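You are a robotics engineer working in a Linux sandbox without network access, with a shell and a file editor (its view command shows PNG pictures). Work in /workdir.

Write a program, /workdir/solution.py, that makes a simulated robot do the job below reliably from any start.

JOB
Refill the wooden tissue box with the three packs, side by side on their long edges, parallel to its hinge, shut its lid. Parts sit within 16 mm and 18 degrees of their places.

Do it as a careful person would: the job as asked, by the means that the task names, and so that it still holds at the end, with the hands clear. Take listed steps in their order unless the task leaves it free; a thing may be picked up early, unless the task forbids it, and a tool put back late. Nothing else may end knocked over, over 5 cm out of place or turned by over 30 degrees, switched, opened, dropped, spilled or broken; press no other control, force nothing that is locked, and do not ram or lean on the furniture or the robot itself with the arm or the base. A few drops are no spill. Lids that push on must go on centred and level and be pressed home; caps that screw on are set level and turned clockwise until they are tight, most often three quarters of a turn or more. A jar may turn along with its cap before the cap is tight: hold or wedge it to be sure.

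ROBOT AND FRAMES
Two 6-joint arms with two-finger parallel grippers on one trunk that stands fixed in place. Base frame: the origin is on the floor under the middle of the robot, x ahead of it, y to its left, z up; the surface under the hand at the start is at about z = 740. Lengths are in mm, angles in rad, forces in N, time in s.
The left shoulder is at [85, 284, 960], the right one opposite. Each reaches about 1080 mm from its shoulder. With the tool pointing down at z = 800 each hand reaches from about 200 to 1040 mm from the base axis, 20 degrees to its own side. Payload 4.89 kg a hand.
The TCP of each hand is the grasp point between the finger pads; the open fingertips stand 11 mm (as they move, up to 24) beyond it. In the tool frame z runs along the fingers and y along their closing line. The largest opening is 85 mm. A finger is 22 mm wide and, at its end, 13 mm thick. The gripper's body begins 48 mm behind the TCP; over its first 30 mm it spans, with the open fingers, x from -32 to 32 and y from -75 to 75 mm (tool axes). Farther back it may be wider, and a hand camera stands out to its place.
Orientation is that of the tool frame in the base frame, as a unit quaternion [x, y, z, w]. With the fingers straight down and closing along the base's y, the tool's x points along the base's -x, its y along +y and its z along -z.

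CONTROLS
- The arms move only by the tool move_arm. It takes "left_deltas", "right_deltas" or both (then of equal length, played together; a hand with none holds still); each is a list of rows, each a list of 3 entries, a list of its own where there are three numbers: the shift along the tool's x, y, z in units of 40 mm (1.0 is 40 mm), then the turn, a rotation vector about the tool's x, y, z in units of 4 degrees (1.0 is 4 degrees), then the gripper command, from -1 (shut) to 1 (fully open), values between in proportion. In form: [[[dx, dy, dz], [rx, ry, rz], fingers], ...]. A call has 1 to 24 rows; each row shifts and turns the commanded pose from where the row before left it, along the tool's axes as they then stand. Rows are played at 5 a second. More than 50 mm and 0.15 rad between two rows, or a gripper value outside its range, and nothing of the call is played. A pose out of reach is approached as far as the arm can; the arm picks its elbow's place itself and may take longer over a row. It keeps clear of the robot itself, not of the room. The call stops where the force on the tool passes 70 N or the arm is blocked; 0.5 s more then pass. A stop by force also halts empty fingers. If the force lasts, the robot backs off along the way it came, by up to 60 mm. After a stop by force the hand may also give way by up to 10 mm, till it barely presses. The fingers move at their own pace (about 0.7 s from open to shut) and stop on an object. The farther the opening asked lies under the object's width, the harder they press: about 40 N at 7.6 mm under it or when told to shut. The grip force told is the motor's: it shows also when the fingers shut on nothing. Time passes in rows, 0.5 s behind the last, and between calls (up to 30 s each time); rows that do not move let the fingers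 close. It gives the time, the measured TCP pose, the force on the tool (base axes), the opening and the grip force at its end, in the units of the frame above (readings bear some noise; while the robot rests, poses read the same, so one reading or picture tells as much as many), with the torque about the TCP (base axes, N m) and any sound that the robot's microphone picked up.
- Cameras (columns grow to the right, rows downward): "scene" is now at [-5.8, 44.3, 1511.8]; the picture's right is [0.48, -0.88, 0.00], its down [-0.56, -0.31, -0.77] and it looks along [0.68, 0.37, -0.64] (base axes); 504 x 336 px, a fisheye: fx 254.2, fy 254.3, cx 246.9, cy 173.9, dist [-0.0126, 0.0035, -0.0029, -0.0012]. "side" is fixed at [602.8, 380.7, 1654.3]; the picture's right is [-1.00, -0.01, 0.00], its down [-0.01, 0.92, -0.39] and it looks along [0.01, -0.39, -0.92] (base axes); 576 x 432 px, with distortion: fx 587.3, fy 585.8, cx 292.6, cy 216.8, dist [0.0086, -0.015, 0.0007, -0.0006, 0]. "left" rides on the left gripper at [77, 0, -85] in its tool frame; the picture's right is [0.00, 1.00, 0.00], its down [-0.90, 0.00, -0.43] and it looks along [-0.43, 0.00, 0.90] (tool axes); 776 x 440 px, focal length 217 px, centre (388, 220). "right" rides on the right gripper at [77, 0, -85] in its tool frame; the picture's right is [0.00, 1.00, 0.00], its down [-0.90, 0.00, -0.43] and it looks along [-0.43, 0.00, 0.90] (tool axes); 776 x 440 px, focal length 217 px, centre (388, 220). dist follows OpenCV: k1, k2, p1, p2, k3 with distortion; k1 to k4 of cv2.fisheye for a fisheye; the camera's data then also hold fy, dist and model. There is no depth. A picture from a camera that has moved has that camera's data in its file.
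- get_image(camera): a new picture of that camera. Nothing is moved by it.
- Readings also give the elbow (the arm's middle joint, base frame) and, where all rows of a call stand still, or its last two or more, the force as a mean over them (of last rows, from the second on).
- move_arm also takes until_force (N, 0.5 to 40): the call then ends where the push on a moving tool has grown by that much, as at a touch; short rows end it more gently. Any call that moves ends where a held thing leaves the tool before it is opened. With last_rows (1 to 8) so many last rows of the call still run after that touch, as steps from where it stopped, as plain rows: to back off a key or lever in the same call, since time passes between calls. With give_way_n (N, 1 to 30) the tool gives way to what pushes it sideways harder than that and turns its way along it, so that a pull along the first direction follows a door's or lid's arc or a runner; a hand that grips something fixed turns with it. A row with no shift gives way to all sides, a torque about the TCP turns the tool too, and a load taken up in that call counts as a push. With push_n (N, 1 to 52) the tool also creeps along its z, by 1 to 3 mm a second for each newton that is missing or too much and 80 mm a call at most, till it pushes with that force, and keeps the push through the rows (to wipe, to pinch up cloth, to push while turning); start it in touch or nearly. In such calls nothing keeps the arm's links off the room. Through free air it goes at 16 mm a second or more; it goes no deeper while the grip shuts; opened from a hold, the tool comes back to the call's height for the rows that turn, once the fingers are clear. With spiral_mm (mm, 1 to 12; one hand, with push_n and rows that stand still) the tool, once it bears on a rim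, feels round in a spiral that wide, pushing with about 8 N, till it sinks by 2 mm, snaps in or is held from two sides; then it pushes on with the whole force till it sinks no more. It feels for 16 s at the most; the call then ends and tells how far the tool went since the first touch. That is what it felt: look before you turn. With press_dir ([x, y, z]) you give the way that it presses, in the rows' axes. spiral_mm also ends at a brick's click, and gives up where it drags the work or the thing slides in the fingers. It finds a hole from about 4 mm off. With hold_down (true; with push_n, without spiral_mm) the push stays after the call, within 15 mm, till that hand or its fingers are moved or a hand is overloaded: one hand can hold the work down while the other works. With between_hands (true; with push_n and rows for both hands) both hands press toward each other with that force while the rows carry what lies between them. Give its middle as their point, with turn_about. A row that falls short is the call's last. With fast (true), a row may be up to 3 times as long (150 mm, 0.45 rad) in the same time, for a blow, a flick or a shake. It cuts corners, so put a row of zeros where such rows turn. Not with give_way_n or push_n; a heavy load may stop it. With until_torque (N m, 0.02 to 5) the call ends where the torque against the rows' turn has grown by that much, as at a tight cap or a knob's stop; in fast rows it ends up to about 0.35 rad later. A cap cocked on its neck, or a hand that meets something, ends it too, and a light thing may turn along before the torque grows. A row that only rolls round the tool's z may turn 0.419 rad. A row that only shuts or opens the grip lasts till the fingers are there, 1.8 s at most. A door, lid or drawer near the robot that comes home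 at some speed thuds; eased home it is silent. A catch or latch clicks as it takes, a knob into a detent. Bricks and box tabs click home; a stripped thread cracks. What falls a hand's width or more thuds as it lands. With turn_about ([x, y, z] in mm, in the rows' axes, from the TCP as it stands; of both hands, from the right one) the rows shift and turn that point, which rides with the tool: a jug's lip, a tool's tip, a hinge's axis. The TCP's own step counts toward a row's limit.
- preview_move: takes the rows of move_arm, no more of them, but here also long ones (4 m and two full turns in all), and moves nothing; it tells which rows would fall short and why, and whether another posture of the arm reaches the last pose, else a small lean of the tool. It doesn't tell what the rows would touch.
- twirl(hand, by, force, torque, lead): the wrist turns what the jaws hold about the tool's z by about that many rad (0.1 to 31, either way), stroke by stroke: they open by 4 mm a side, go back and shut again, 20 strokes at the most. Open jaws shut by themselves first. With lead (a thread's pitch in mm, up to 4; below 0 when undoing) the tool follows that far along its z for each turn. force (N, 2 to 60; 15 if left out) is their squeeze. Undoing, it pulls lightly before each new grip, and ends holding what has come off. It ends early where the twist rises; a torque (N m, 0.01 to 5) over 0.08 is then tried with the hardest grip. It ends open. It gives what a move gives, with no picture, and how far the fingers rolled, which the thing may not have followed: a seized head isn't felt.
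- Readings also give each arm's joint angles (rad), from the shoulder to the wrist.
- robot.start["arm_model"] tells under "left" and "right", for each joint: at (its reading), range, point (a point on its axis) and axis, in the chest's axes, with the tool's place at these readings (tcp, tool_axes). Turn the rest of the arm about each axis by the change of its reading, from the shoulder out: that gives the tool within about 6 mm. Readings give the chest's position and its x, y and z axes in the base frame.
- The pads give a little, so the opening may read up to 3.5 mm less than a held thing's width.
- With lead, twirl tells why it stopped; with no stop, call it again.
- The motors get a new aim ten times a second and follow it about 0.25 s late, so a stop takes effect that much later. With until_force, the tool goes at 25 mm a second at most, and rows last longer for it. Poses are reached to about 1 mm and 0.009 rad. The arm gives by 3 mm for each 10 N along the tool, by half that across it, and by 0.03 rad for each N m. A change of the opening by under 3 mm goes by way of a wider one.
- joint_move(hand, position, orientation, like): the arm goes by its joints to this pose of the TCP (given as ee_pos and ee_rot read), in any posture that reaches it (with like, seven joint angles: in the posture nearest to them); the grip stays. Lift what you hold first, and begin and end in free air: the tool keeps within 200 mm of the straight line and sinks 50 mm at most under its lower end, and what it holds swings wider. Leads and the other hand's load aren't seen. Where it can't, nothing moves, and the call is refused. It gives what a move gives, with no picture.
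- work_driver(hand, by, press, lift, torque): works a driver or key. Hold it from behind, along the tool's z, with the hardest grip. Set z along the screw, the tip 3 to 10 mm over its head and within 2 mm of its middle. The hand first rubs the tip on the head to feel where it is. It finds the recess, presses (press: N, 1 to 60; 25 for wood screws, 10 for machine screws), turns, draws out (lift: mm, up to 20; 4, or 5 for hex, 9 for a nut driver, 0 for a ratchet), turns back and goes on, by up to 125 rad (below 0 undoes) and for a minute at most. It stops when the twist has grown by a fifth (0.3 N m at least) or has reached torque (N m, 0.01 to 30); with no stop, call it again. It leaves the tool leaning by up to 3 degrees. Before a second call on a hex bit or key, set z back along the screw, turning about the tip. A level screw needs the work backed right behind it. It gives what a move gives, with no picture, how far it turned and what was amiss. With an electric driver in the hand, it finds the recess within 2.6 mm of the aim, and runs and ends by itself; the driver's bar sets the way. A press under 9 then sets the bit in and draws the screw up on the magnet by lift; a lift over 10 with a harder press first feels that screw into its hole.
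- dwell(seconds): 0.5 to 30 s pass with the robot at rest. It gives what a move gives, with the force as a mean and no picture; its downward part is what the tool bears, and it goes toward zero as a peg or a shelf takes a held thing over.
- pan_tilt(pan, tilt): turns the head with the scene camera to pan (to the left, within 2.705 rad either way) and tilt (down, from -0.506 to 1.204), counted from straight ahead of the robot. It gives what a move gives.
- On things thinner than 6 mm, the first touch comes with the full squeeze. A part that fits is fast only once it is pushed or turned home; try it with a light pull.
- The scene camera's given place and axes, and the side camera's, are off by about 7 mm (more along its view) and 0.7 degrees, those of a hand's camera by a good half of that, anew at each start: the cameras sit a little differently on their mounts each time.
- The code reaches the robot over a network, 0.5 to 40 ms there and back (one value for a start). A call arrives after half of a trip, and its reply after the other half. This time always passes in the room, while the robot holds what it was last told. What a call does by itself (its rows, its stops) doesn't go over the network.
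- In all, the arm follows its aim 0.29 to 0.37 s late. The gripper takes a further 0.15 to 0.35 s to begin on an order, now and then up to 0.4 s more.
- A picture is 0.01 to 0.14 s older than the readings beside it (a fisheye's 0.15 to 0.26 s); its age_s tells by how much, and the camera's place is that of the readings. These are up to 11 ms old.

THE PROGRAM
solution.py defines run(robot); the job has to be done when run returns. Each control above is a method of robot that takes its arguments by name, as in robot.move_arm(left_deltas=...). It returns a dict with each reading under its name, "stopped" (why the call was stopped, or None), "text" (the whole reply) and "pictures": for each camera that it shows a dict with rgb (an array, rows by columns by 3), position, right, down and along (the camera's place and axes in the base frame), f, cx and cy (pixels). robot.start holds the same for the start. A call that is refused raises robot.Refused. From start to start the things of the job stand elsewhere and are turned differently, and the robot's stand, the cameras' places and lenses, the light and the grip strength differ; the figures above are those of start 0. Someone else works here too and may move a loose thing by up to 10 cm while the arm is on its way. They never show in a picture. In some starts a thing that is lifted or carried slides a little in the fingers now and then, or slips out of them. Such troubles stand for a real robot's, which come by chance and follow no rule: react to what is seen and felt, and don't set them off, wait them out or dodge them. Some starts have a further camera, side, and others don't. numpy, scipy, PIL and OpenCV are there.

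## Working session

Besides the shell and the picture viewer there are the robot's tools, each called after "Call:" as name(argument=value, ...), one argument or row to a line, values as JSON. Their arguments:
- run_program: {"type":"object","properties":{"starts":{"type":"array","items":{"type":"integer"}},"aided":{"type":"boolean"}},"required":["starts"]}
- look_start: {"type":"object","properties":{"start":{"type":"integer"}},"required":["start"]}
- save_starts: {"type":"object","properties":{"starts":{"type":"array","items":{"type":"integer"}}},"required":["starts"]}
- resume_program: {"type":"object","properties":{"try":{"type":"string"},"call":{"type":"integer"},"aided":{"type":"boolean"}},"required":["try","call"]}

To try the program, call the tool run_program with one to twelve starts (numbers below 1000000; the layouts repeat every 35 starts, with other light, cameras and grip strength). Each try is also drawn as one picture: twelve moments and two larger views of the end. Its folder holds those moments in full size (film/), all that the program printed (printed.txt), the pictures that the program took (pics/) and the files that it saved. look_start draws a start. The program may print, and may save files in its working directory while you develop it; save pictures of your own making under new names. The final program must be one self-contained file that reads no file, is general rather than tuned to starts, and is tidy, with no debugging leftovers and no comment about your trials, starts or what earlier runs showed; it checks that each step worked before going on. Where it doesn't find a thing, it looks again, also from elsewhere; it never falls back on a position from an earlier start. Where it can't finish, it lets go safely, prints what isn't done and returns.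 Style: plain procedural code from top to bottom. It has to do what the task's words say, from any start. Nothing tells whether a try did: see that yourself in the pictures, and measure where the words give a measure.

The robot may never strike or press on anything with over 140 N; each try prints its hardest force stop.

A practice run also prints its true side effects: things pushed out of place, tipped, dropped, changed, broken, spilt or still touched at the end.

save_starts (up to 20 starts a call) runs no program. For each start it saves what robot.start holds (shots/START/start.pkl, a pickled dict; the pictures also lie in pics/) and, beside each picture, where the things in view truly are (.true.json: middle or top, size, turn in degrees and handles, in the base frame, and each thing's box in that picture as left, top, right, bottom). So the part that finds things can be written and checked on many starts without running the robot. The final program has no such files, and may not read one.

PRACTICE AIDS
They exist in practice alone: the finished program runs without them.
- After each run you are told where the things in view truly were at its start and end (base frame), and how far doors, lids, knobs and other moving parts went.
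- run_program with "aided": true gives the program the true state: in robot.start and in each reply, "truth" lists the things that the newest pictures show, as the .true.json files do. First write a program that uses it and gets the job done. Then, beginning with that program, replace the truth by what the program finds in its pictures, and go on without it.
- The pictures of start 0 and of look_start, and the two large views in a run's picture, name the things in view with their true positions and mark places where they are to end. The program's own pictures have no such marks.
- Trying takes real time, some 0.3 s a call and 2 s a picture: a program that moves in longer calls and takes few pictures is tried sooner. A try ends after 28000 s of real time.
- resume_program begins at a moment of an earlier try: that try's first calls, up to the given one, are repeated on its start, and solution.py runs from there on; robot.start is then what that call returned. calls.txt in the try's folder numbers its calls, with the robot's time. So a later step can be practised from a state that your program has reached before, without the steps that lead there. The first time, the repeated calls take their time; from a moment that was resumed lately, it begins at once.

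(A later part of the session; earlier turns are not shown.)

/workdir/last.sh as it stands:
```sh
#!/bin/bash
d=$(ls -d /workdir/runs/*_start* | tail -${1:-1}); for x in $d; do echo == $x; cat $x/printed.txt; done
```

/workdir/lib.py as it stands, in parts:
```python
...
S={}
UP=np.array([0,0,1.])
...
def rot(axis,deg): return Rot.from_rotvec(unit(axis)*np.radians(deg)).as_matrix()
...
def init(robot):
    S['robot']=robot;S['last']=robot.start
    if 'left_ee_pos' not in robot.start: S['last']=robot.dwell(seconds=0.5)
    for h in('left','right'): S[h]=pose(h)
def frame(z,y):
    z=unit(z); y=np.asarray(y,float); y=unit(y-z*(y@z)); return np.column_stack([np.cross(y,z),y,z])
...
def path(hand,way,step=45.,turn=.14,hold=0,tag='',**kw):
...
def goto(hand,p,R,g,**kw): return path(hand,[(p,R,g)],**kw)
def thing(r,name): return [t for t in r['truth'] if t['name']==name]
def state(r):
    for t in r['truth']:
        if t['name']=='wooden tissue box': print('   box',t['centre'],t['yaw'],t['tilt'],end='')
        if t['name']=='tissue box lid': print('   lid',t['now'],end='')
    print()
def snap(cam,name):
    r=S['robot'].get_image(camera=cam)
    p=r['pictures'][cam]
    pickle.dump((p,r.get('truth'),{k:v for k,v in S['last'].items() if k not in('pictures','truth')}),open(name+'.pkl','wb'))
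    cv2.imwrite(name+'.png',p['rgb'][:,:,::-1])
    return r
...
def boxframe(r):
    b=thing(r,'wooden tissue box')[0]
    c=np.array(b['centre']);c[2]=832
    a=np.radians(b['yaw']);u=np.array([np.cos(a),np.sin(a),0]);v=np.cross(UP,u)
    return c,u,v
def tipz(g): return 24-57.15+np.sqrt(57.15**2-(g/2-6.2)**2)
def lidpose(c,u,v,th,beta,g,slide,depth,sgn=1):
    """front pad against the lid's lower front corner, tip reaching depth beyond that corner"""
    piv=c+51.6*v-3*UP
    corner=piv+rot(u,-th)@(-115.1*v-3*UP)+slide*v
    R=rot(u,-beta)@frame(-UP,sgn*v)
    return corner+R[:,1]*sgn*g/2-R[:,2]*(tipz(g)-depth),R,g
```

Call:
run_program(
  starts=[0],
  aided=true,
)

```text
start 0: the program ran to its end; ended at 195 s after 123 calls; force stops 0; side effects: none; picture: runs/010_start0/film.png
truly, at the start (base frame, mm): wooden tissue box middle [707.0, -25.0, 786.0], turned -32.0 degrees; tissue pack middle [607.0, 205.0, 776.0], turned 100.0 degrees; tissue pack middle [768.0, 177.0, 780.0], turned -85.0 degrees; tissue pack middle [834.0, 184.0, 780.0], turned -85.0 degrees; tissue box lid middle [704.0, -29.0, 829.0], turned to -0.0 degrees (shut 0.0, open 104.0); red checked tea towel middle [740.0, 538.0, 759.0]; yellow dish cloth middle [796.0, -414.0, 762.0]; blue stock tray middle [768.0, 177.0, 748.0], turned -85.0 degrees; bamboo linen crate middle [800.0, -440.0, 765.0], turned -90.0 degrees
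truly, at the end (base frame, mm): wooden tissue box middle [711.0, -16.0, 786.0], turned -32.0 degrees; tissue pack middle [607.0, 205.0, 776.0], turned 100.0 degrees; tissue pack middle [768.0, 177.0, 780.0], turned -85.0 degrees; tissue pack middle [834.0, 184.0, 780.0], turned -85.0 degrees; tissue box lid middle [741.0, 32.0, 885.0], turned to 94.8 degrees (shut 0.0, open 104.0); blue stock tray middle [768.0, 177.0, 748.0], turned -85.0 degrees; red checked tea towel middle [740.0, 538.0, 759.0]
truly, parts that move: tissue box lid turns from 0 (shut) to 104 (open) degrees: -0 at the start, -0 to 94.8 on the way, 94.8 at the end
  1.59] T [ 0.155 -0.072 -0.039] hinge 0.0252 sd [0.098 0.192 0.266 0.065 0.079 0.037]
 at [685.5 -60.9 837.2] err [ 0.6 -0.5  0.6] 0.19 F [0.5, 0.6, 0.1] open 41.6 18.4 t 165.2 {}
 at [685.3 -60.9 836.8] err [ 0.4 -0.5  0.2] 0.19 F [0.1, -0.2, 0.2] open 47.7 0.1 t 167.1 {}
 at [685.4 -60.9 836.9] err [ 0.5 -0.5  0.3] 0.19 F [0.3, 0.5, 0.4] open 41.5 4.9 t 169.3 {}
 at [684.6 -60.3 849.1] err [-0.2  0.2  0.3] 0.3 F [-1.2, 0.3, -1.4] open 40.8 5.0 t 171.1 {}
6   box [705.0, -24.0, 786.0] -31.0 0   lid 6.2
 at [686.9 -60.1 860.9] err [ 1.3 -0.9  0.2] 0.3 F [0.1, 0.0, -0.9] open 41.6 5.7 t 172.9 {}
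12   box [707.0, -25.0, 786.0] -31.0 0   lid 12.3
 at [687.5 -57.1 872.5] err [-0.1 -1.1  0.1] 0.19 F [-0.6, -0.2, -0.5] open 41.0 4.2 t 174.7 {}
18   box [706.0, -25.0, 786.0] -31.0 0   lid 18.3
STOP stopped in row 5 (right hand): the held thing left the tool; the commanded pose is now the measured one
 at [690.2 -52.4 883. ] err [-0.  -0.5 -0.8] 0.42 F [-1.7, 0.2, 0.9] open 41.0 2.2 t 177.2 {}
24   box [707.0, -23.0, 786.0] -31.0 0   lid 23.8
 at [693.5 -47.3 894.1] err [ 0.1 -0.6 -0.6] 0.34 F [0.2, -0.3, -0.7] open 39.8 0.2 t 179.0 {}
30   box [708.0, -22.0, 786.0] -31.0 0   lid 29.0
 at [697.4 -41.6 905. ] err [ 0.5 -0.5  0.1] 0.34 F [0.1, -0.3, 0.3] open 39.8 0.1 t 180.8 {}
36   box [709.0, -21.0, 786.0] -32.0 0   lid 34.4
 at [702.7 -31.7 918.9] err [-0.3 -0.2 -0.1] 0.34 F [0.5, -0.2, 0.1] open 39.8 0.2 t 182.7 {}
45   box [709.0, -19.0, 786.0] -32.0 0   lid 42.4
 at [717.   -9.7 939.6] err [-0.2 -1.  -0.3] 0.34 F [0.4, -0.3, -0.7] open 39.8 0.2 t 184.5 {}
62   box [710.0, -19.0, 786.0] -32.0 0   lid 59.2
 at [717.   -9.8 939.6] err [-0.2 -1.1 -0.3] 0.34 F [-0.1, 0.1, -1.0] open 19.9 0.1 t 186.7 {}
   box [711.0, -16.0, 786.0] -32.0 0   lid 63.2
 at [728.9  10.1 950.7] err [-0.5 -0.8 -0.3] 0.34 F [-0.4, 0.1, -0.7] open 19.9 0.0 t 188.5 {}
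80   box [711.0, -16.0, 786.0] -32.0 0   lid 75.6
 at [740.7  28.3 951.9] err [ 0.7  0.5 -1.4] 0.34 F [-0.7, -0.1, 0.5] open 19.9 0.0 t 190.3 {}
90   box [711.0, -16.0, 786.0] -32.0 0   lid 86.6
 at [744.4  35.6 951.9] err [-0.7 -0.4 -0.6] 0.34 F [-1.3, -0.3, -0.5] open 19.9 0.1 t 192.1 {}
98   box [711.0, -16.0, 786.0] -32.0 0   lid 90.7
 at [748.2  42.3 950.1] err [-0.7  0.3 -0.5] 0.34 F [0.3, 0.2, 0.1] open 19.9 0.1 t 193.9 {}
104   box [711.0, -16.0, 786.0] -32.0 0   lid 94.8
 at [ 748.7   41.4 1000.6] err [-0.2 -0.6  0. ] 0.25 F [-0.8, -0.4, -0.2] open 19.9 0.1 t 194.9 {}
   box [711.0, -16.0, 786.0] -32.0 0   lid 94.8
```

```bash
cd /workdir; ./last.sh | cut -c1-170 | head -22
```

```text
== /workdir/runs/010_start0
 at [683.6 -60.9 887.7] err [-1.3 -0.5  1.1] 0.11 F [-0.7, 0.8, -0.1] open 56.3 0.1 t 2.1 {}
 at [685.3 -60.5 836.9] err [ 0.4 -0.1  0.3] 0.11 F [0.0, 0.0, 0.5] open 56.3 0.0 t 4.2 {}
F [0.01 0.01 0.01] T [ 0.001 -0.003  0.002] hinge 0.0013 sd [0.122 0.124 0.114 0.016 0.017 0.02 ]
 at [685.4 -60.6 837.1] err [ 0.5 -0.2  0.5] 0.2 F [0.4, -1.0, 0.1] open 41.6 19.0 t 37.3 {}
 at [686.8 -57.  856.2] err [0.  0.3 0.4] 0.26 F [0.8, -0.4, 0.9] open 41.6 18.8 t 39.8 {}
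F [ 0.29 -0.04  0.41] T [ 0.052 -0.036 -0.017] hinge 0.0239 sd [0.127 0.121 0.122 0.061 0.064 0.039]
 at [685.4 -59.1 846.5] err [-0.2  0.2  0.2] 0.34 F [0.6, -0.1, 1.6] open 41.6 18.5 t 102.5 {}
F [ 0.32 -0.29  1.59] T [ 0.155 -0.072 -0.039] hinge 0.0252 sd [0.098 0.192 0.266 0.065 0.079 0.037]
 at [685.5 -60.9 837.2] err [ 0.6 -0.5  0.6] 0.19 F [0.5, 0.6, 0.1] open 41.6 18.4 t 165.2 {}
 at [685.3 -60.9 836.8] err [ 0.4 -0.5  0.2] 0.19 F [0.1, -0.2, 0.2] open 47.7 0.1 t 167.1 {}
 at [685.4 -60.9 836.9] err [ 0.5 -0.5  0.3] 0.19 F [0.3, 0.5, 0.4] open 41.5 4.9 t 169.3 {}
 at [684.6 -60.3 849.1] err [-0.2  0.2  0.3] 0.3 F [-1.2, 0.3, -1.4] open 40.8 5.0 t 171.1 {}
6   box [705.0, -24.0, 786.0] -31.0 0   lid 6.2
 at [686.9 -60.1 860.9] err [ 1.3 -0.9  0.2] 0.3 F [0.1, 0.0, -0.9] open 41.6 5.7 t 172.9 {}
12   box [707.0, -25.0, 786.0] -31.0 0   lid 12.3
 at [687.5 -57.1 872.5] err [-0.1 -1.1  0.1] 0.19 F [-0.6, -0.2, -0.5] open 41.0 4.2 t 174.7 {}
18   box [706.0, -25.0, 786.0] -31.0 0   lid 18.3
STOP stopped in row 5 (right hand): the held thing left the tool; the commanded pose is now the measured one
 at [690.2 -52.4 883. ] err [-0.  -0.5 -0.8] 0.42 F [-1.7, 0.2, 0.9] open 41.0 2.2 t 177.2 {}
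24   box [707.0, -23.0, 786.0] -31.0 0   lid 23.8
 at [693.5 -47.3 894.1] err [ 0.1 -0.6 -0.6] 0.34 F [0.2, -0.3, -0.7] open 39.8 0.2 t 179.0 {}
```

View /workdir/runs/010_start0/film.png

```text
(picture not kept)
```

```bash
cd /workdir; cat >> lib.py <<'E'
def inbox(r):
    c,u,v=boxframe(r);out=[]
    for t in thing(r,'tissue pack'):
        d=np.array(t['centre'])-c
        if abs(d@u)<70 and abs(d@v)<70: out.append((round(d@u,1),round(d@v,1),t['centre'][2],round((t['yaw']-np.degrees(np.arctan2(u[1],u[0]))+90)%180-90),t['tilt']))
    print('   inbox',np.array(out).tolist(),end='');state(r)
E
cat lib.py > solution.py; cat >> solution.py <<'E'
def run(robot):
    init(robot)
    H='right'
    r=robot.start
    c,u,v=boxframe(r)
    p,R,g=lidpose(c,u,v,94,0,20,-3,14)
    goto(H,p+UP*40,R,20);goto(H,p,R,20,step=10)
    r=goto(H,*lidpose(c,u,v,104,0,20,-3,14),step=4,hold=3);state(r)
    r=goto(H,S[H][0]+UP*40,R,20);state(r)
    goto(H,c-v*28+UP*150,R,32)
    goto(H,c-v*28,R,32,step=20,hold=2)
    for vv in (-20,-15,-10,-5,0,5):
        r=goto(H,c+v*vv,R,32,step=2,hold=1);print(vv,end='');state(r)
    goto(H,c-v*28,R,32);goto(H,c-v*28+UP*150,R,32)
    r=snap(H,'a')
    packs=sorted(thing(r,'tissue pack'),key=lambda t:t['centre'][0])
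    for k,t in enumerate(packs):
        a=np.radians(t['yaw']);n=np.array([-np.sin(a),np.cos(a),0]);n*=np.sign(n@v)
        Rp=frame(-UP,n);depth=(24,24,16)[k]
        p=np.array(t['centre'])+UP*(36.5-depth+tipz(32))
        goto(H,[p[0],p[1],1000],Rp,50);goto(H,p+UP*40,Rp,50,hold=1);goto(H,p,Rp,50,step=10,hold=2)
        snap(H,f'pre{k}')
        goto(H,p,Rp,26,hold=5)
        goto(H,[p[0],p[1],1040],Rp,26)
        c,u,v=boxframe(S['last']);R=frame(-UP,v)
        vv=(-22,-22,-30)[k]
        q=c+v*vv;q[2]=1040;goto(H,q,R,26);q[2]=910;goto(H,q,R,26,hold=2);inbox(snap(H,f'over{k}'))
        q[2]=(825,825,854)[k];r=goto(H,q+UP*10,R,26,step=10);r=goto(H,q-UP*12*(k<2),R,26,step=3,until_force=4);inbox(r)
        r=goto(H,*S[H],40,hold=4);inbox(r)
        q[2]=900;goto(H,q,R,40,step=15,hold=1);inbox(snap(H,f'after{k}'))
        if k<2:
            q=c-v*45;q[2]=985;goto(H,q,R,40);R2=frame(-UP,-u)
            if R2[:,0]@v>0: print('camera at back')
            goto(H,q,R2,40);q[2]=830;goto(H,q,R2,40,hold=2);snap(H,f'push{k}')
            goto(H,c-v*45+UP*60,R2,40);goto(H,q+UP*150,R2,40)
            break
E
```

```text
(no output)
```

Call:
resume_program(
  try="010_start0",
  call=123,
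  aided=true,
)

```text
start 0: the program ran to its end; ended at 247 s after 37 calls; force stops 0; side effects: none; picture: runs/011_start0/film.png
truly, at the start (base frame, mm): wooden tissue box middle [707.0, -25.0, 786.0], turned -32.0 degrees; tissue pack middle [607.0, 205.0, 776.0], turned 100.0 degrees; tissue pack middle [768.0, 177.0, 780.0], turned -85.0 degrees; tissue pack middle [834.0, 184.0, 780.0], turned -85.0 degrees; tissue box lid middle [704.0, -29.0, 829.0], turned to -0.0 degrees (shut 0.0, open 104.0); red checked tea towel middle [740.0, 538.0, 759.0]; yellow dish cloth middle [796.0, -414.0, 762.0]; blue stock tray middle [768.0, 177.0, 748.0], turned -85.0 degrees; bamboo linen crate middle [800.0, -440.0, 765.0], turned -90.0 degrees
truly, at the end (base frame, mm): wooden tissue box middle [714.0, -10.0, 786.0], turned -32.0 degrees; tissue pack middle [704.0, -29.0, 781.0], turned 148.0 degrees; tissue pack middle [768.0, 177.0, 780.0], turned -85.0 degrees; tissue pack middle [834.0, 184.0, 780.0], turned -85.0 degrees; tissue box lid middle [749.0, 46.0, 884.0], turned to 104.0 degrees (shut 0.0, open 104.0); blue stock tray middle [768.0, 177.0, 748.0], turned -85.0 degrees; red checked tea towel middle [740.0, 538.0, 759.0]; yellow dish cloth middle [796.0, -414.0, 762.0]
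truly, parts that move: tissue box lid turns from 0 (shut) to 104 (open) degrees: -0 at the start, -0 to 104 on the way, 104 at the end
6.0] -32.0 0   lid 104.0
 at [715.8  -5.  831.3] err [ 0.2  1.8 -0.7] 0.26 F [-0.3, 0.0, 0.7] open 31.8 0.2 t 212.6 {}
5   box [717.0, -5.0, 786.0] -32.0 0   lid 104.0
 at [699.7 -32.5 832.7] err [1.5 2.2 0.7] 0.26 F [0.5, 0.3, 2.0] open 31.8 0.1 t 213.4 {}
 at [697.9 -34.2 980.5] err [-0.3  0.5 -1.5] 0.26 F [-0.3, 0.3, -0.3] open 32.3 0.0 t 214.9 {}
 at [606.9 204.3 999.1] err [-0.1 -0.7 -0.9] 0.22 F [0.1, -1.0, -0.5] open 50.0 0.1 t 216.8 {}
 at [608.  207.2 852.5] err [1.  2.2 0.8] 0.12 F [-0.1, -0.3, 0.6] open 50.0 0.0 t 218.4 {}
 at [607.  206.6 811.7] err [0.  1.6 0. ] 0.12 F [0.2, -0.3, -0.1] open 50.0 0.0 t 220.2 {}
 at [607.  206.7 811.7] err [0.  1.7 0. ] 0.12 F [0.2, 0.0, -0.3] open 32.0 23.5 t 222.6 {}
 at [ 608.6  206.4 1040.7] err [1.6 1.4 0.7] 0.12 F [0.0, -0.1, 0.0] open 32.0 23.6 t 224.4 {}
 at [ 700.9  -28.7 1039.1] err [-1.4 -0.  -0.9] 0.42 F [0.3, 0.6, -0.4] open 32.0 23.4 t 226.2 {}
 at [700.7 -27.9 907.9] err [-1.6  0.8 -2.1] 0.36 F [-0.6, 0.7, -0.3] open 32.0 23.5 t 227.8 {}
   inbox [[-0.6, -21.6, 873.0, 0.0, 0.0]]   box [714.0, -10.0, 786.0] -32.0 0   lid 104.0
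 at [702.5 -28.5 834.2] err [ 0.2  0.2 -0.8] 0.36 F [-0.3, -0.2, -0.1] open 32.0 23.5 t 230.1 {}
STOP stopped in row 8 (right hand): the force on the tool changed by as much as was asked; the commanded pose now lies on the row's line, as far along as the tool got
 at [703.  -28.9 816.9] err [ 0.7 -0.2  3.9] 0.3 F [-0.4, -0.7, 0.5] open 32.0 23.2 t 233.3 {}
   inbox [[1.6, -21.4, 782.0, 0.0, 0.0]]   box [714.0, -10.0, 786.0] -32.0 0   lid 104.0
 at [703.  -28.9 816.9] err [0. 0. 0.] 0.0 F [-0.3, -0.1, 0.4] open 40.2 0.1 t 235.4 {}
   inbox [[1.6, -21.4, 781.0, 0.0, 0.0]]   box [714.0, -10.0, 786.0] -32.0 0   lid 104.0
 at [702.4 -28.  899.6] err [ 0.1  0.7 -0.4] 0.23 F [0.5, 0.2, -1.1] open 40.2 0.0 t 237.4 {}
   inbox [[1.6, -21.4, 781.0, 0.0, 0.0]]   box [714.0, -10.0, 786.0] -32.0 0   lid 104.0
 at [689.4 -47.4 984.4] err [-0.8  0.8 -0.6] 0.55 F [0.2, -1.5, -0.1] open 40.2 0.1 t 238.4 {}
 at [689.  -46.2 984.8] err [-1.2  2.  -0.2] 0.13 F [-0.7, -0.1, -0.8] open 40.2 0.0 t 241.4 {}
 at [689.4 -45.5 839.9] err [-0.8  2.7  9.9] 0.62 F [-3.1, -3.6, 26.5] open 40.7 3.5 t 243.2 {}
STOP stopped in row 2 (right hand): the held thing left the tool; the commanded pose is now the measured one
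 at [686.9 -45.1 860.3] err [ -3.3   3.1 -31.7] 0.16 F [-0.2, 0.3, -0.4] open 40.1 0.0 t 245.4 {}
 at [689.8 -48.3 979.7] err [-0.4 -0.1 -0.3] 0.26 F [0.5, -0.2, -0.2] open 40.1 0.1 t 246.6 {}
```

```bash
cd /workdir; ./last.sh | cut -c1-170 | head -24
```

```text
== /workdir/runs/011_start0
 at [746.8  43.  993.8] err [ 0.1  0.  -0.1] 0.23 F [-0.2, 0.5, -0.2] open 19.8 0.1 t 195.5 {}
 at [746.7  43.1 953.9] err [-0.   0.1 -0. ] 0.19 F [0.0, -0.6, -0.6] open 19.8 0.0 t 196.9 {}
 at [757.   60.6 951.2] err [-0.3  0.8 -0.1] 0.19 F [-0.6, -0.9, -0.1] open 19.8 0.3 t 199.3 {}
   box [713.0, -11.0, 786.0] -32.0 0   lid 104.0
 at [756.3  59.1 991. ] err [-1.  -0.7 -0.3] 0.19 F [-0.4, 0.9, -0.7] open 19.8 0.1 t 200.2 {}
   box [713.0, -11.0, 786.0] -32.0 0   lid 104.0
 at [697.4 -35.  982.2] err [-0.8 -0.3  0.2] 0.37 F [-0.3, 0.0, 0.0] open 32.0 0.1 t 201.4 {}
 at [699.1 -33.8 830.8] err [ 0.9  0.9 -1.2] 0.19 F [0.3, 0.0, -0.7] open 31.7 0.1 t 204.0 {}
 at [701.6 -27.6 830.8] err [-0.8  0.4 -1.2] 0.19 F [-0.4, 0.8, -0.2] open 32.0 0.1 t 205.6 {}
-20   box [713.0, -11.0, 786.0] -32.0 0   lid 104.0
 at [704.6 -23.5 830.9] err [-0.5  0.2 -1.1] 0.19 F [1.0, 0.8, -0.2] open 32.0 0.1 t 207.0 {}
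-15   box [713.0, -11.0, 786.0] -32.0 0   lid 104.0
 at [706.9 -18.6 831. ] err [-0.8  0.9 -1. ] 0.19 F [0.2, -0.1, 0.3] open 32.0 0.0 t 208.4 {}
-10   box [713.0, -11.0, 786.0] -32.0 0   lid 104.0
 at [709.7 -14.3 830.4] err [-0.7  0.9 -1.6] 0.19 F [0.6, 0.3, -0.7] open 32.0 0.1 t 209.8 {}
-5   box [713.0, -11.0, 786.0] -32.0 0   lid 104.0
 at [712.8 -10.2 830.7] err [-0.2  0.8 -1.3] 0.26 F [0.1, -0.4, 0.9] open 31.8 0.0 t 211.2 {}
0   box [714.0, -10.0, 786.0] -32.0 0   lid 104.0
 at [715.8  -5.  831.3] err [ 0.2  1.8 -0.7] 0.26 F [-0.3, 0.0, 0.7] open 31.8 0.2 t 212.6 {}
5   box [717.0, -5.0, 786.0] -32.0 0   lid 104.0
 at [699.7 -32.5 832.7] err [1.5 2.2 0.7] 0.26 F [0.5, 0.3, 2.0] open 31.8 0.1 t 213.4 {}
 at [697.9 -34.2 980.5] err [-0.3  0.5 -1.5] 0.26 F [-0.3, 0.3, -0.3] open 32.3 0.0 t 214.9 {}
 at [606.9 204.3 999.1] err [-0.1 -0.7 -0.9] 0.22 F [0.1, -1.0, -0.5] open 50.0 0.1 t 216.8 {}
```

```bash
cd /workdir
python3 -c "
import cv2,numpy as np
ims=[cv2.resize(cv2.imread(f)[245:440,180:596],None,fx=2.2,fy=2.2,interpolation=cv2.INTER_CUBIC) for f in ('runs/004_start0/v0.png','shots/5/pics/000_left.png','runs/011_start0/over0.png','runs/011_start0/after0.png')]
cv2.imwrite('pics/a.png',np.vstack([np.hstack(ims[:2]),np.hstack(ims[2:])]))"
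```

```text
(no output)
```

View /workdir/pics/a.png

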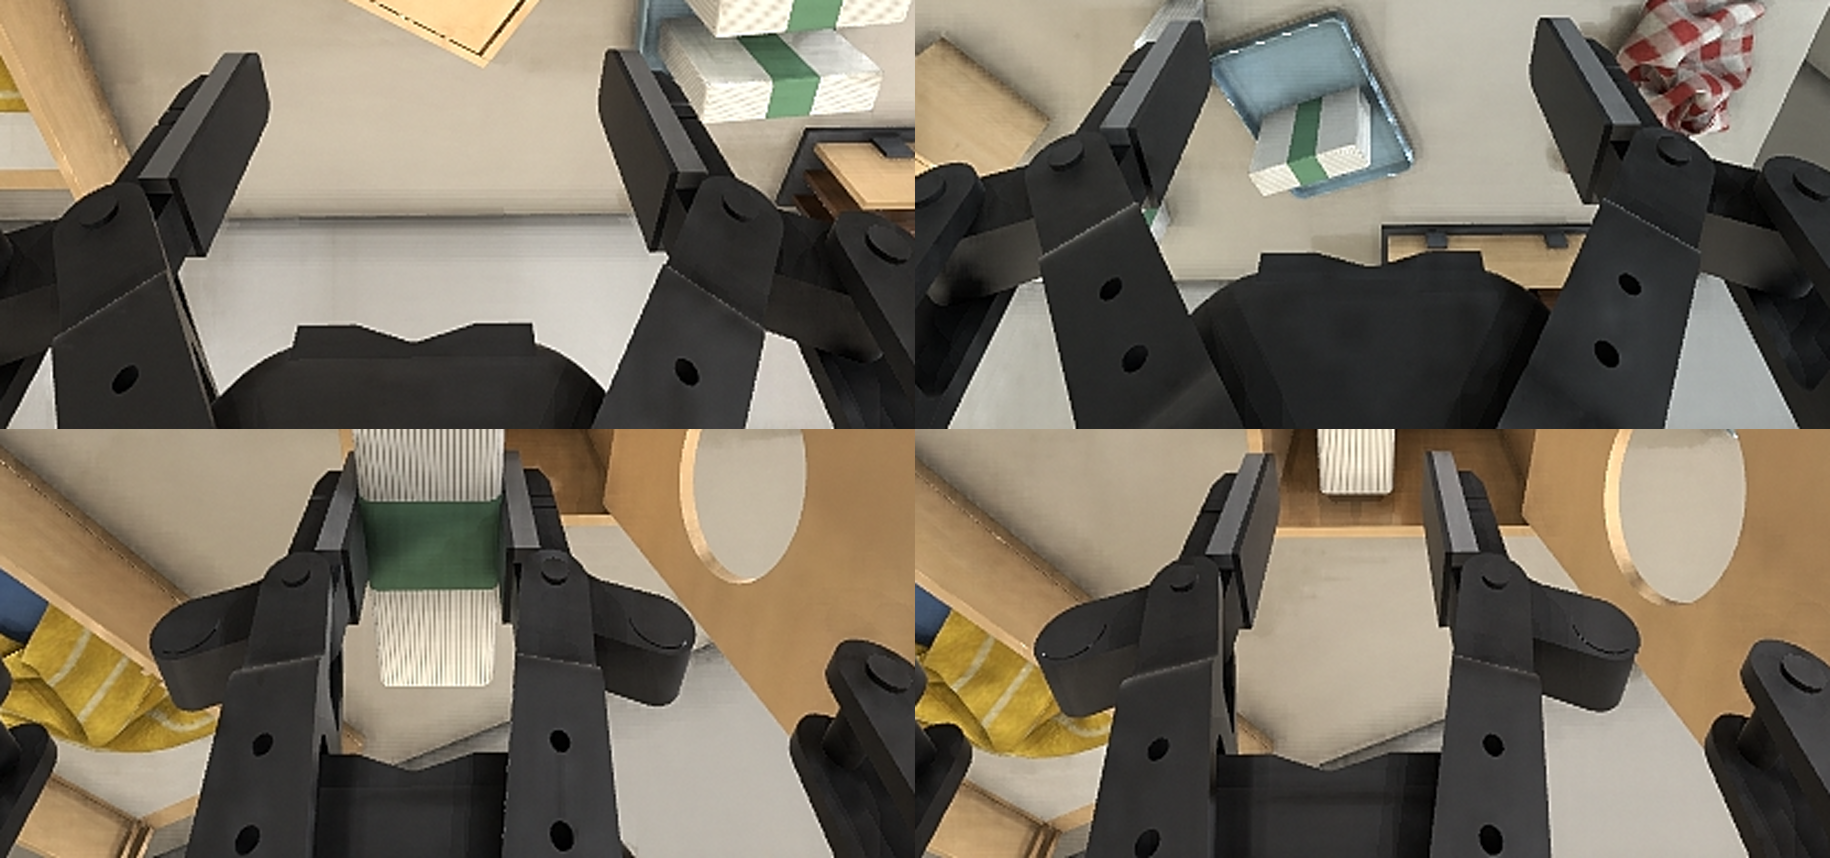

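View /workdir/runs/011_start0/over0.png

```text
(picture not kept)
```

```bash
cd /workdir; cat lib.py > solution.py; cat >> solution.py <<'E'
def run(robot):
    init(robot)
    H='right'
    r=robot.start
    c,u,v=boxframe(r)
    p,R,g=lidpose(c,u,v,104,0,18,-6,16)
    goto(H,S[H][0]+UP*30,R,18);goto(H,p+UP*40,R,18,hold=2);goto(H,p,R,18,step=10)
    r=path(H,[lidpose(c,u,v,t,0,18,-6,18) for t in range(102,83,-2)],hold=2);state(r)
    r=goto(H,*S[H],54,hold=3);state(r)
    d=lambda t:np.interp(t,[20,65],[8,12])
    b=lambda t:np.interp(t,[30,65],[-8,0])
    for lo,hi in ((70,40),(40,20),(20,10),(10,4.5)):
        r=path(H,[lidpose(c,u,v,t,b(t),54,2,d(t)) for t in np.linspace(lo,hi,9)[1:]]);print(hi,end='');state(r)
    r=goto(H,S[H][0]-v*5,S[H][1],54,step=.4);state(r)
    r=goto(H,S[H][0]+UP*100,S[H][1],54);state(r)
    for k,(p,d) in enumerate((([600,-100,1000],[1,0,0]),([550,-100,1250],[1,0,0]))):
        goto(H,p,frame([1,0,-.5],[0,1,0]),85,hold=3);snap(H,f'room{k}')
E
```

```text
(no output)
```

Call:
resume_program(
  try="011_start0",
  call=160,
  aided=true,
)

```text
start 0: the program ran to its end; ended at 277 s after 15 calls; force stops 1, the hardest at 70 N; side effects: none; picture: runs/012_start0/film.png
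truly, at the start (base frame, mm): wooden tissue box middle [707.0, -25.0, 786.0], turned -32.0 degrees; tissue pack middle [607.0, 205.0, 776.0], turned 100.0 degrees; tissue pack middle [768.0, 177.0, 780.0], turned -85.0 degrees; tissue pack middle [834.0, 184.0, 780.0], turned -85.0 degrees; tissue box lid middle [704.0, -29.0, 829.0], turned to -0.0 degrees (shut 0.0, open 104.0); red checked tea towel middle [740.0, 538.0, 759.0]; yellow dish cloth middle [796.0, -414.0, 762.0]; blue stock tray middle [768.0, 177.0, 748.0], turned -85.0 degrees; bamboo linen crate middle [800.0, -440.0, 765.0], turned -90.0 degrees
truly, at the end (base frame, mm): wooden tissue box middle [716.0, -8.0, 786.0], turned -33.0 degrees; tissue pack middle [707.0, -27.0, 781.0], turned 148.0 degrees; tissue pack middle [768.0, 177.0, 780.0], turned -85.0 degrees; tissue pack middle [834.0, 184.0, 780.0], turned -85.0 degrees; red checked tea towel middle [740.0, 538.0, 759.0]; blue stock tray middle [768.0, 177.0, 748.0], turned -85.0 degrees
truly, parts that move: tissue box lid turns from 0 (shut) to 104 (open) degrees: -0 at the start, -0 to 104 on the way, -0 at the end
 at [ 692.9  -46.9 1051.2] err [ 0.5  0.5 -0.6] 0.16 F [-0.2, 0.5, -0.4] open 17.8 0.0 t 249.9 {}
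 at [757.7  53.9 987.4] err [ 0.4 -1.8 -1.9] 0.16 F [-0.6, -0.7, -0.5] open 17.8 0.0 t 251.7 {}
 at [758.1  55.3 948. ] err [ 0.8 -0.4 -1.3] 0.16 F [-0.7, -0.3, 0.4] open 17.8 0.0 t 253.1 {}
 at [735.8  21.5 948.5] err [ 0.2 -0.7 -0.6] 0.16 F [0.9, -0.3, 0.5] open 17.8 0.1 t 256.1 {}
   box [714.0, -11.0, 786.0] -33.0 0   lid 86.2
 at [735.8  21.5 948.5] err [ 0.2 -0.7 -0.6] 0.16 F [0.1, -0.1, -0.1] open 53.8 0.0 t 258.1 {}
   box [714.0, -11.0, 786.0] -33.0 0   lid 86.2
 at [708.6 -20.7 913.7] err [ 0.4 -0.8  0.1] 0.16 F [-0.5, -0.1, -0.3] open 53.8 0.9 t 260.4 {}
40   box [714.0, -11.0, 786.0] -33.0 0   lid 40.6
 at [698.4 -36.9 881.2] err [ 1.  -0.3 -0.1] 0.39 F [-0.4, -0.2, -0.1] open 53.8 0.2 t 262.6 {}
20   box [715.0, -10.0, 786.0] -33.0 0   lid 20.0
 at [694.9 -40.7 861.8] err [ 0.1 -0.2  0. ] 0.39 F [0.0, 0.3, 0.2] open 53.8 0.0 t 264.8 {}
10   box [716.0, -8.0, 786.0] -33.0 0   lid 7.0
 at [694.9 -42.5 850.7] err [ 0.7 -1.  -0.1] 0.39 F [0.3, 0.0, -0.2] open 53.8 0.0 t 267.0 {'heard': 'thud'}
4.5   box [716.0, -8.0, 786.0] -33.0 0   lid -0.0
 at [692.2 -46.1 851.1] err [ 0.7 -0.4  0.3] 0.39 F [0.6, 0.0, -0.1] open 53.8 0.1 t 270.2 {}
   box [716.0, -8.0, 786.0] -33.0 0   lid -0.0
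 at [691.  -46.3 948.8] err [-0.5 -0.6 -2. ] 0.24 F [-0.2, -0.6, 0.3] open 53.8 0.1 t 271.4 {}
   box [716.0, -8.0, 786.0] -33.0 0   lid -0.0
 at [ 601.4 -101.5 1000. ] err [ 1.4 -1.5  0. ] 0.15 F [0.4, 0.3, -0.4] open 85.2 0.0 t 274.4 {}
 at [ 550.3  -99.3 1249.8] err [ 0.3  0.7 -0.2] 0.09 F [-0.7, 0.6, -0.5] open 85.2 0.0 t 276.9 {}
```

```bash
cd /workdir
wc -l runs/011_start0/calls.txt; head -3 runs/011_start0/calls.txt; tail -5 runs/011_start0/calls.txt; sed -n '155,180p' runs/012_start0/calls.txt; grep -c . runs/012_start0/calls.txt; grep -i stop runs/012_start0/*.txt | head; python3 -c "
import cv2,numpy as np
cv2.imwrite('pics/a.png',np.vstack([cv2.imread(f'runs/012_start0/room{k}.png') for k in (0,1)]))"
```

```text
160 runs/011_start0/calls.txt
1 2.1 s move_arm
2 4.2 s move_arm
3 5.7 s dwell
156 243.2 s move_arm
157 243.3 s get_image
158 244.3 s move_arm
159 245.4 s dwell
160 246.6 s move_arm
155 241.4 s move_arm
156 243.0 s move_arm
157 243.0 s get_image
158 244.7 s move_arm
159 245.7 s dwell
160 246.9 s move_arm
161 249.9 s move_arm
162 251.7 s move_arm
163 253.1 s move_arm
164 256.1 s move_arm
165 258.1 s move_arm
166 260.4 s move_arm
167 262.6 s move_arm
168 264.8 s move_arm
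169 267.0 s move_arm
170 270.2 s move_arm
171 271.4 s move_arm
172 274.4 s move_arm
173 274.4 s get_image
174 276.9 s move_arm
175 276.9 s get_image
175
```

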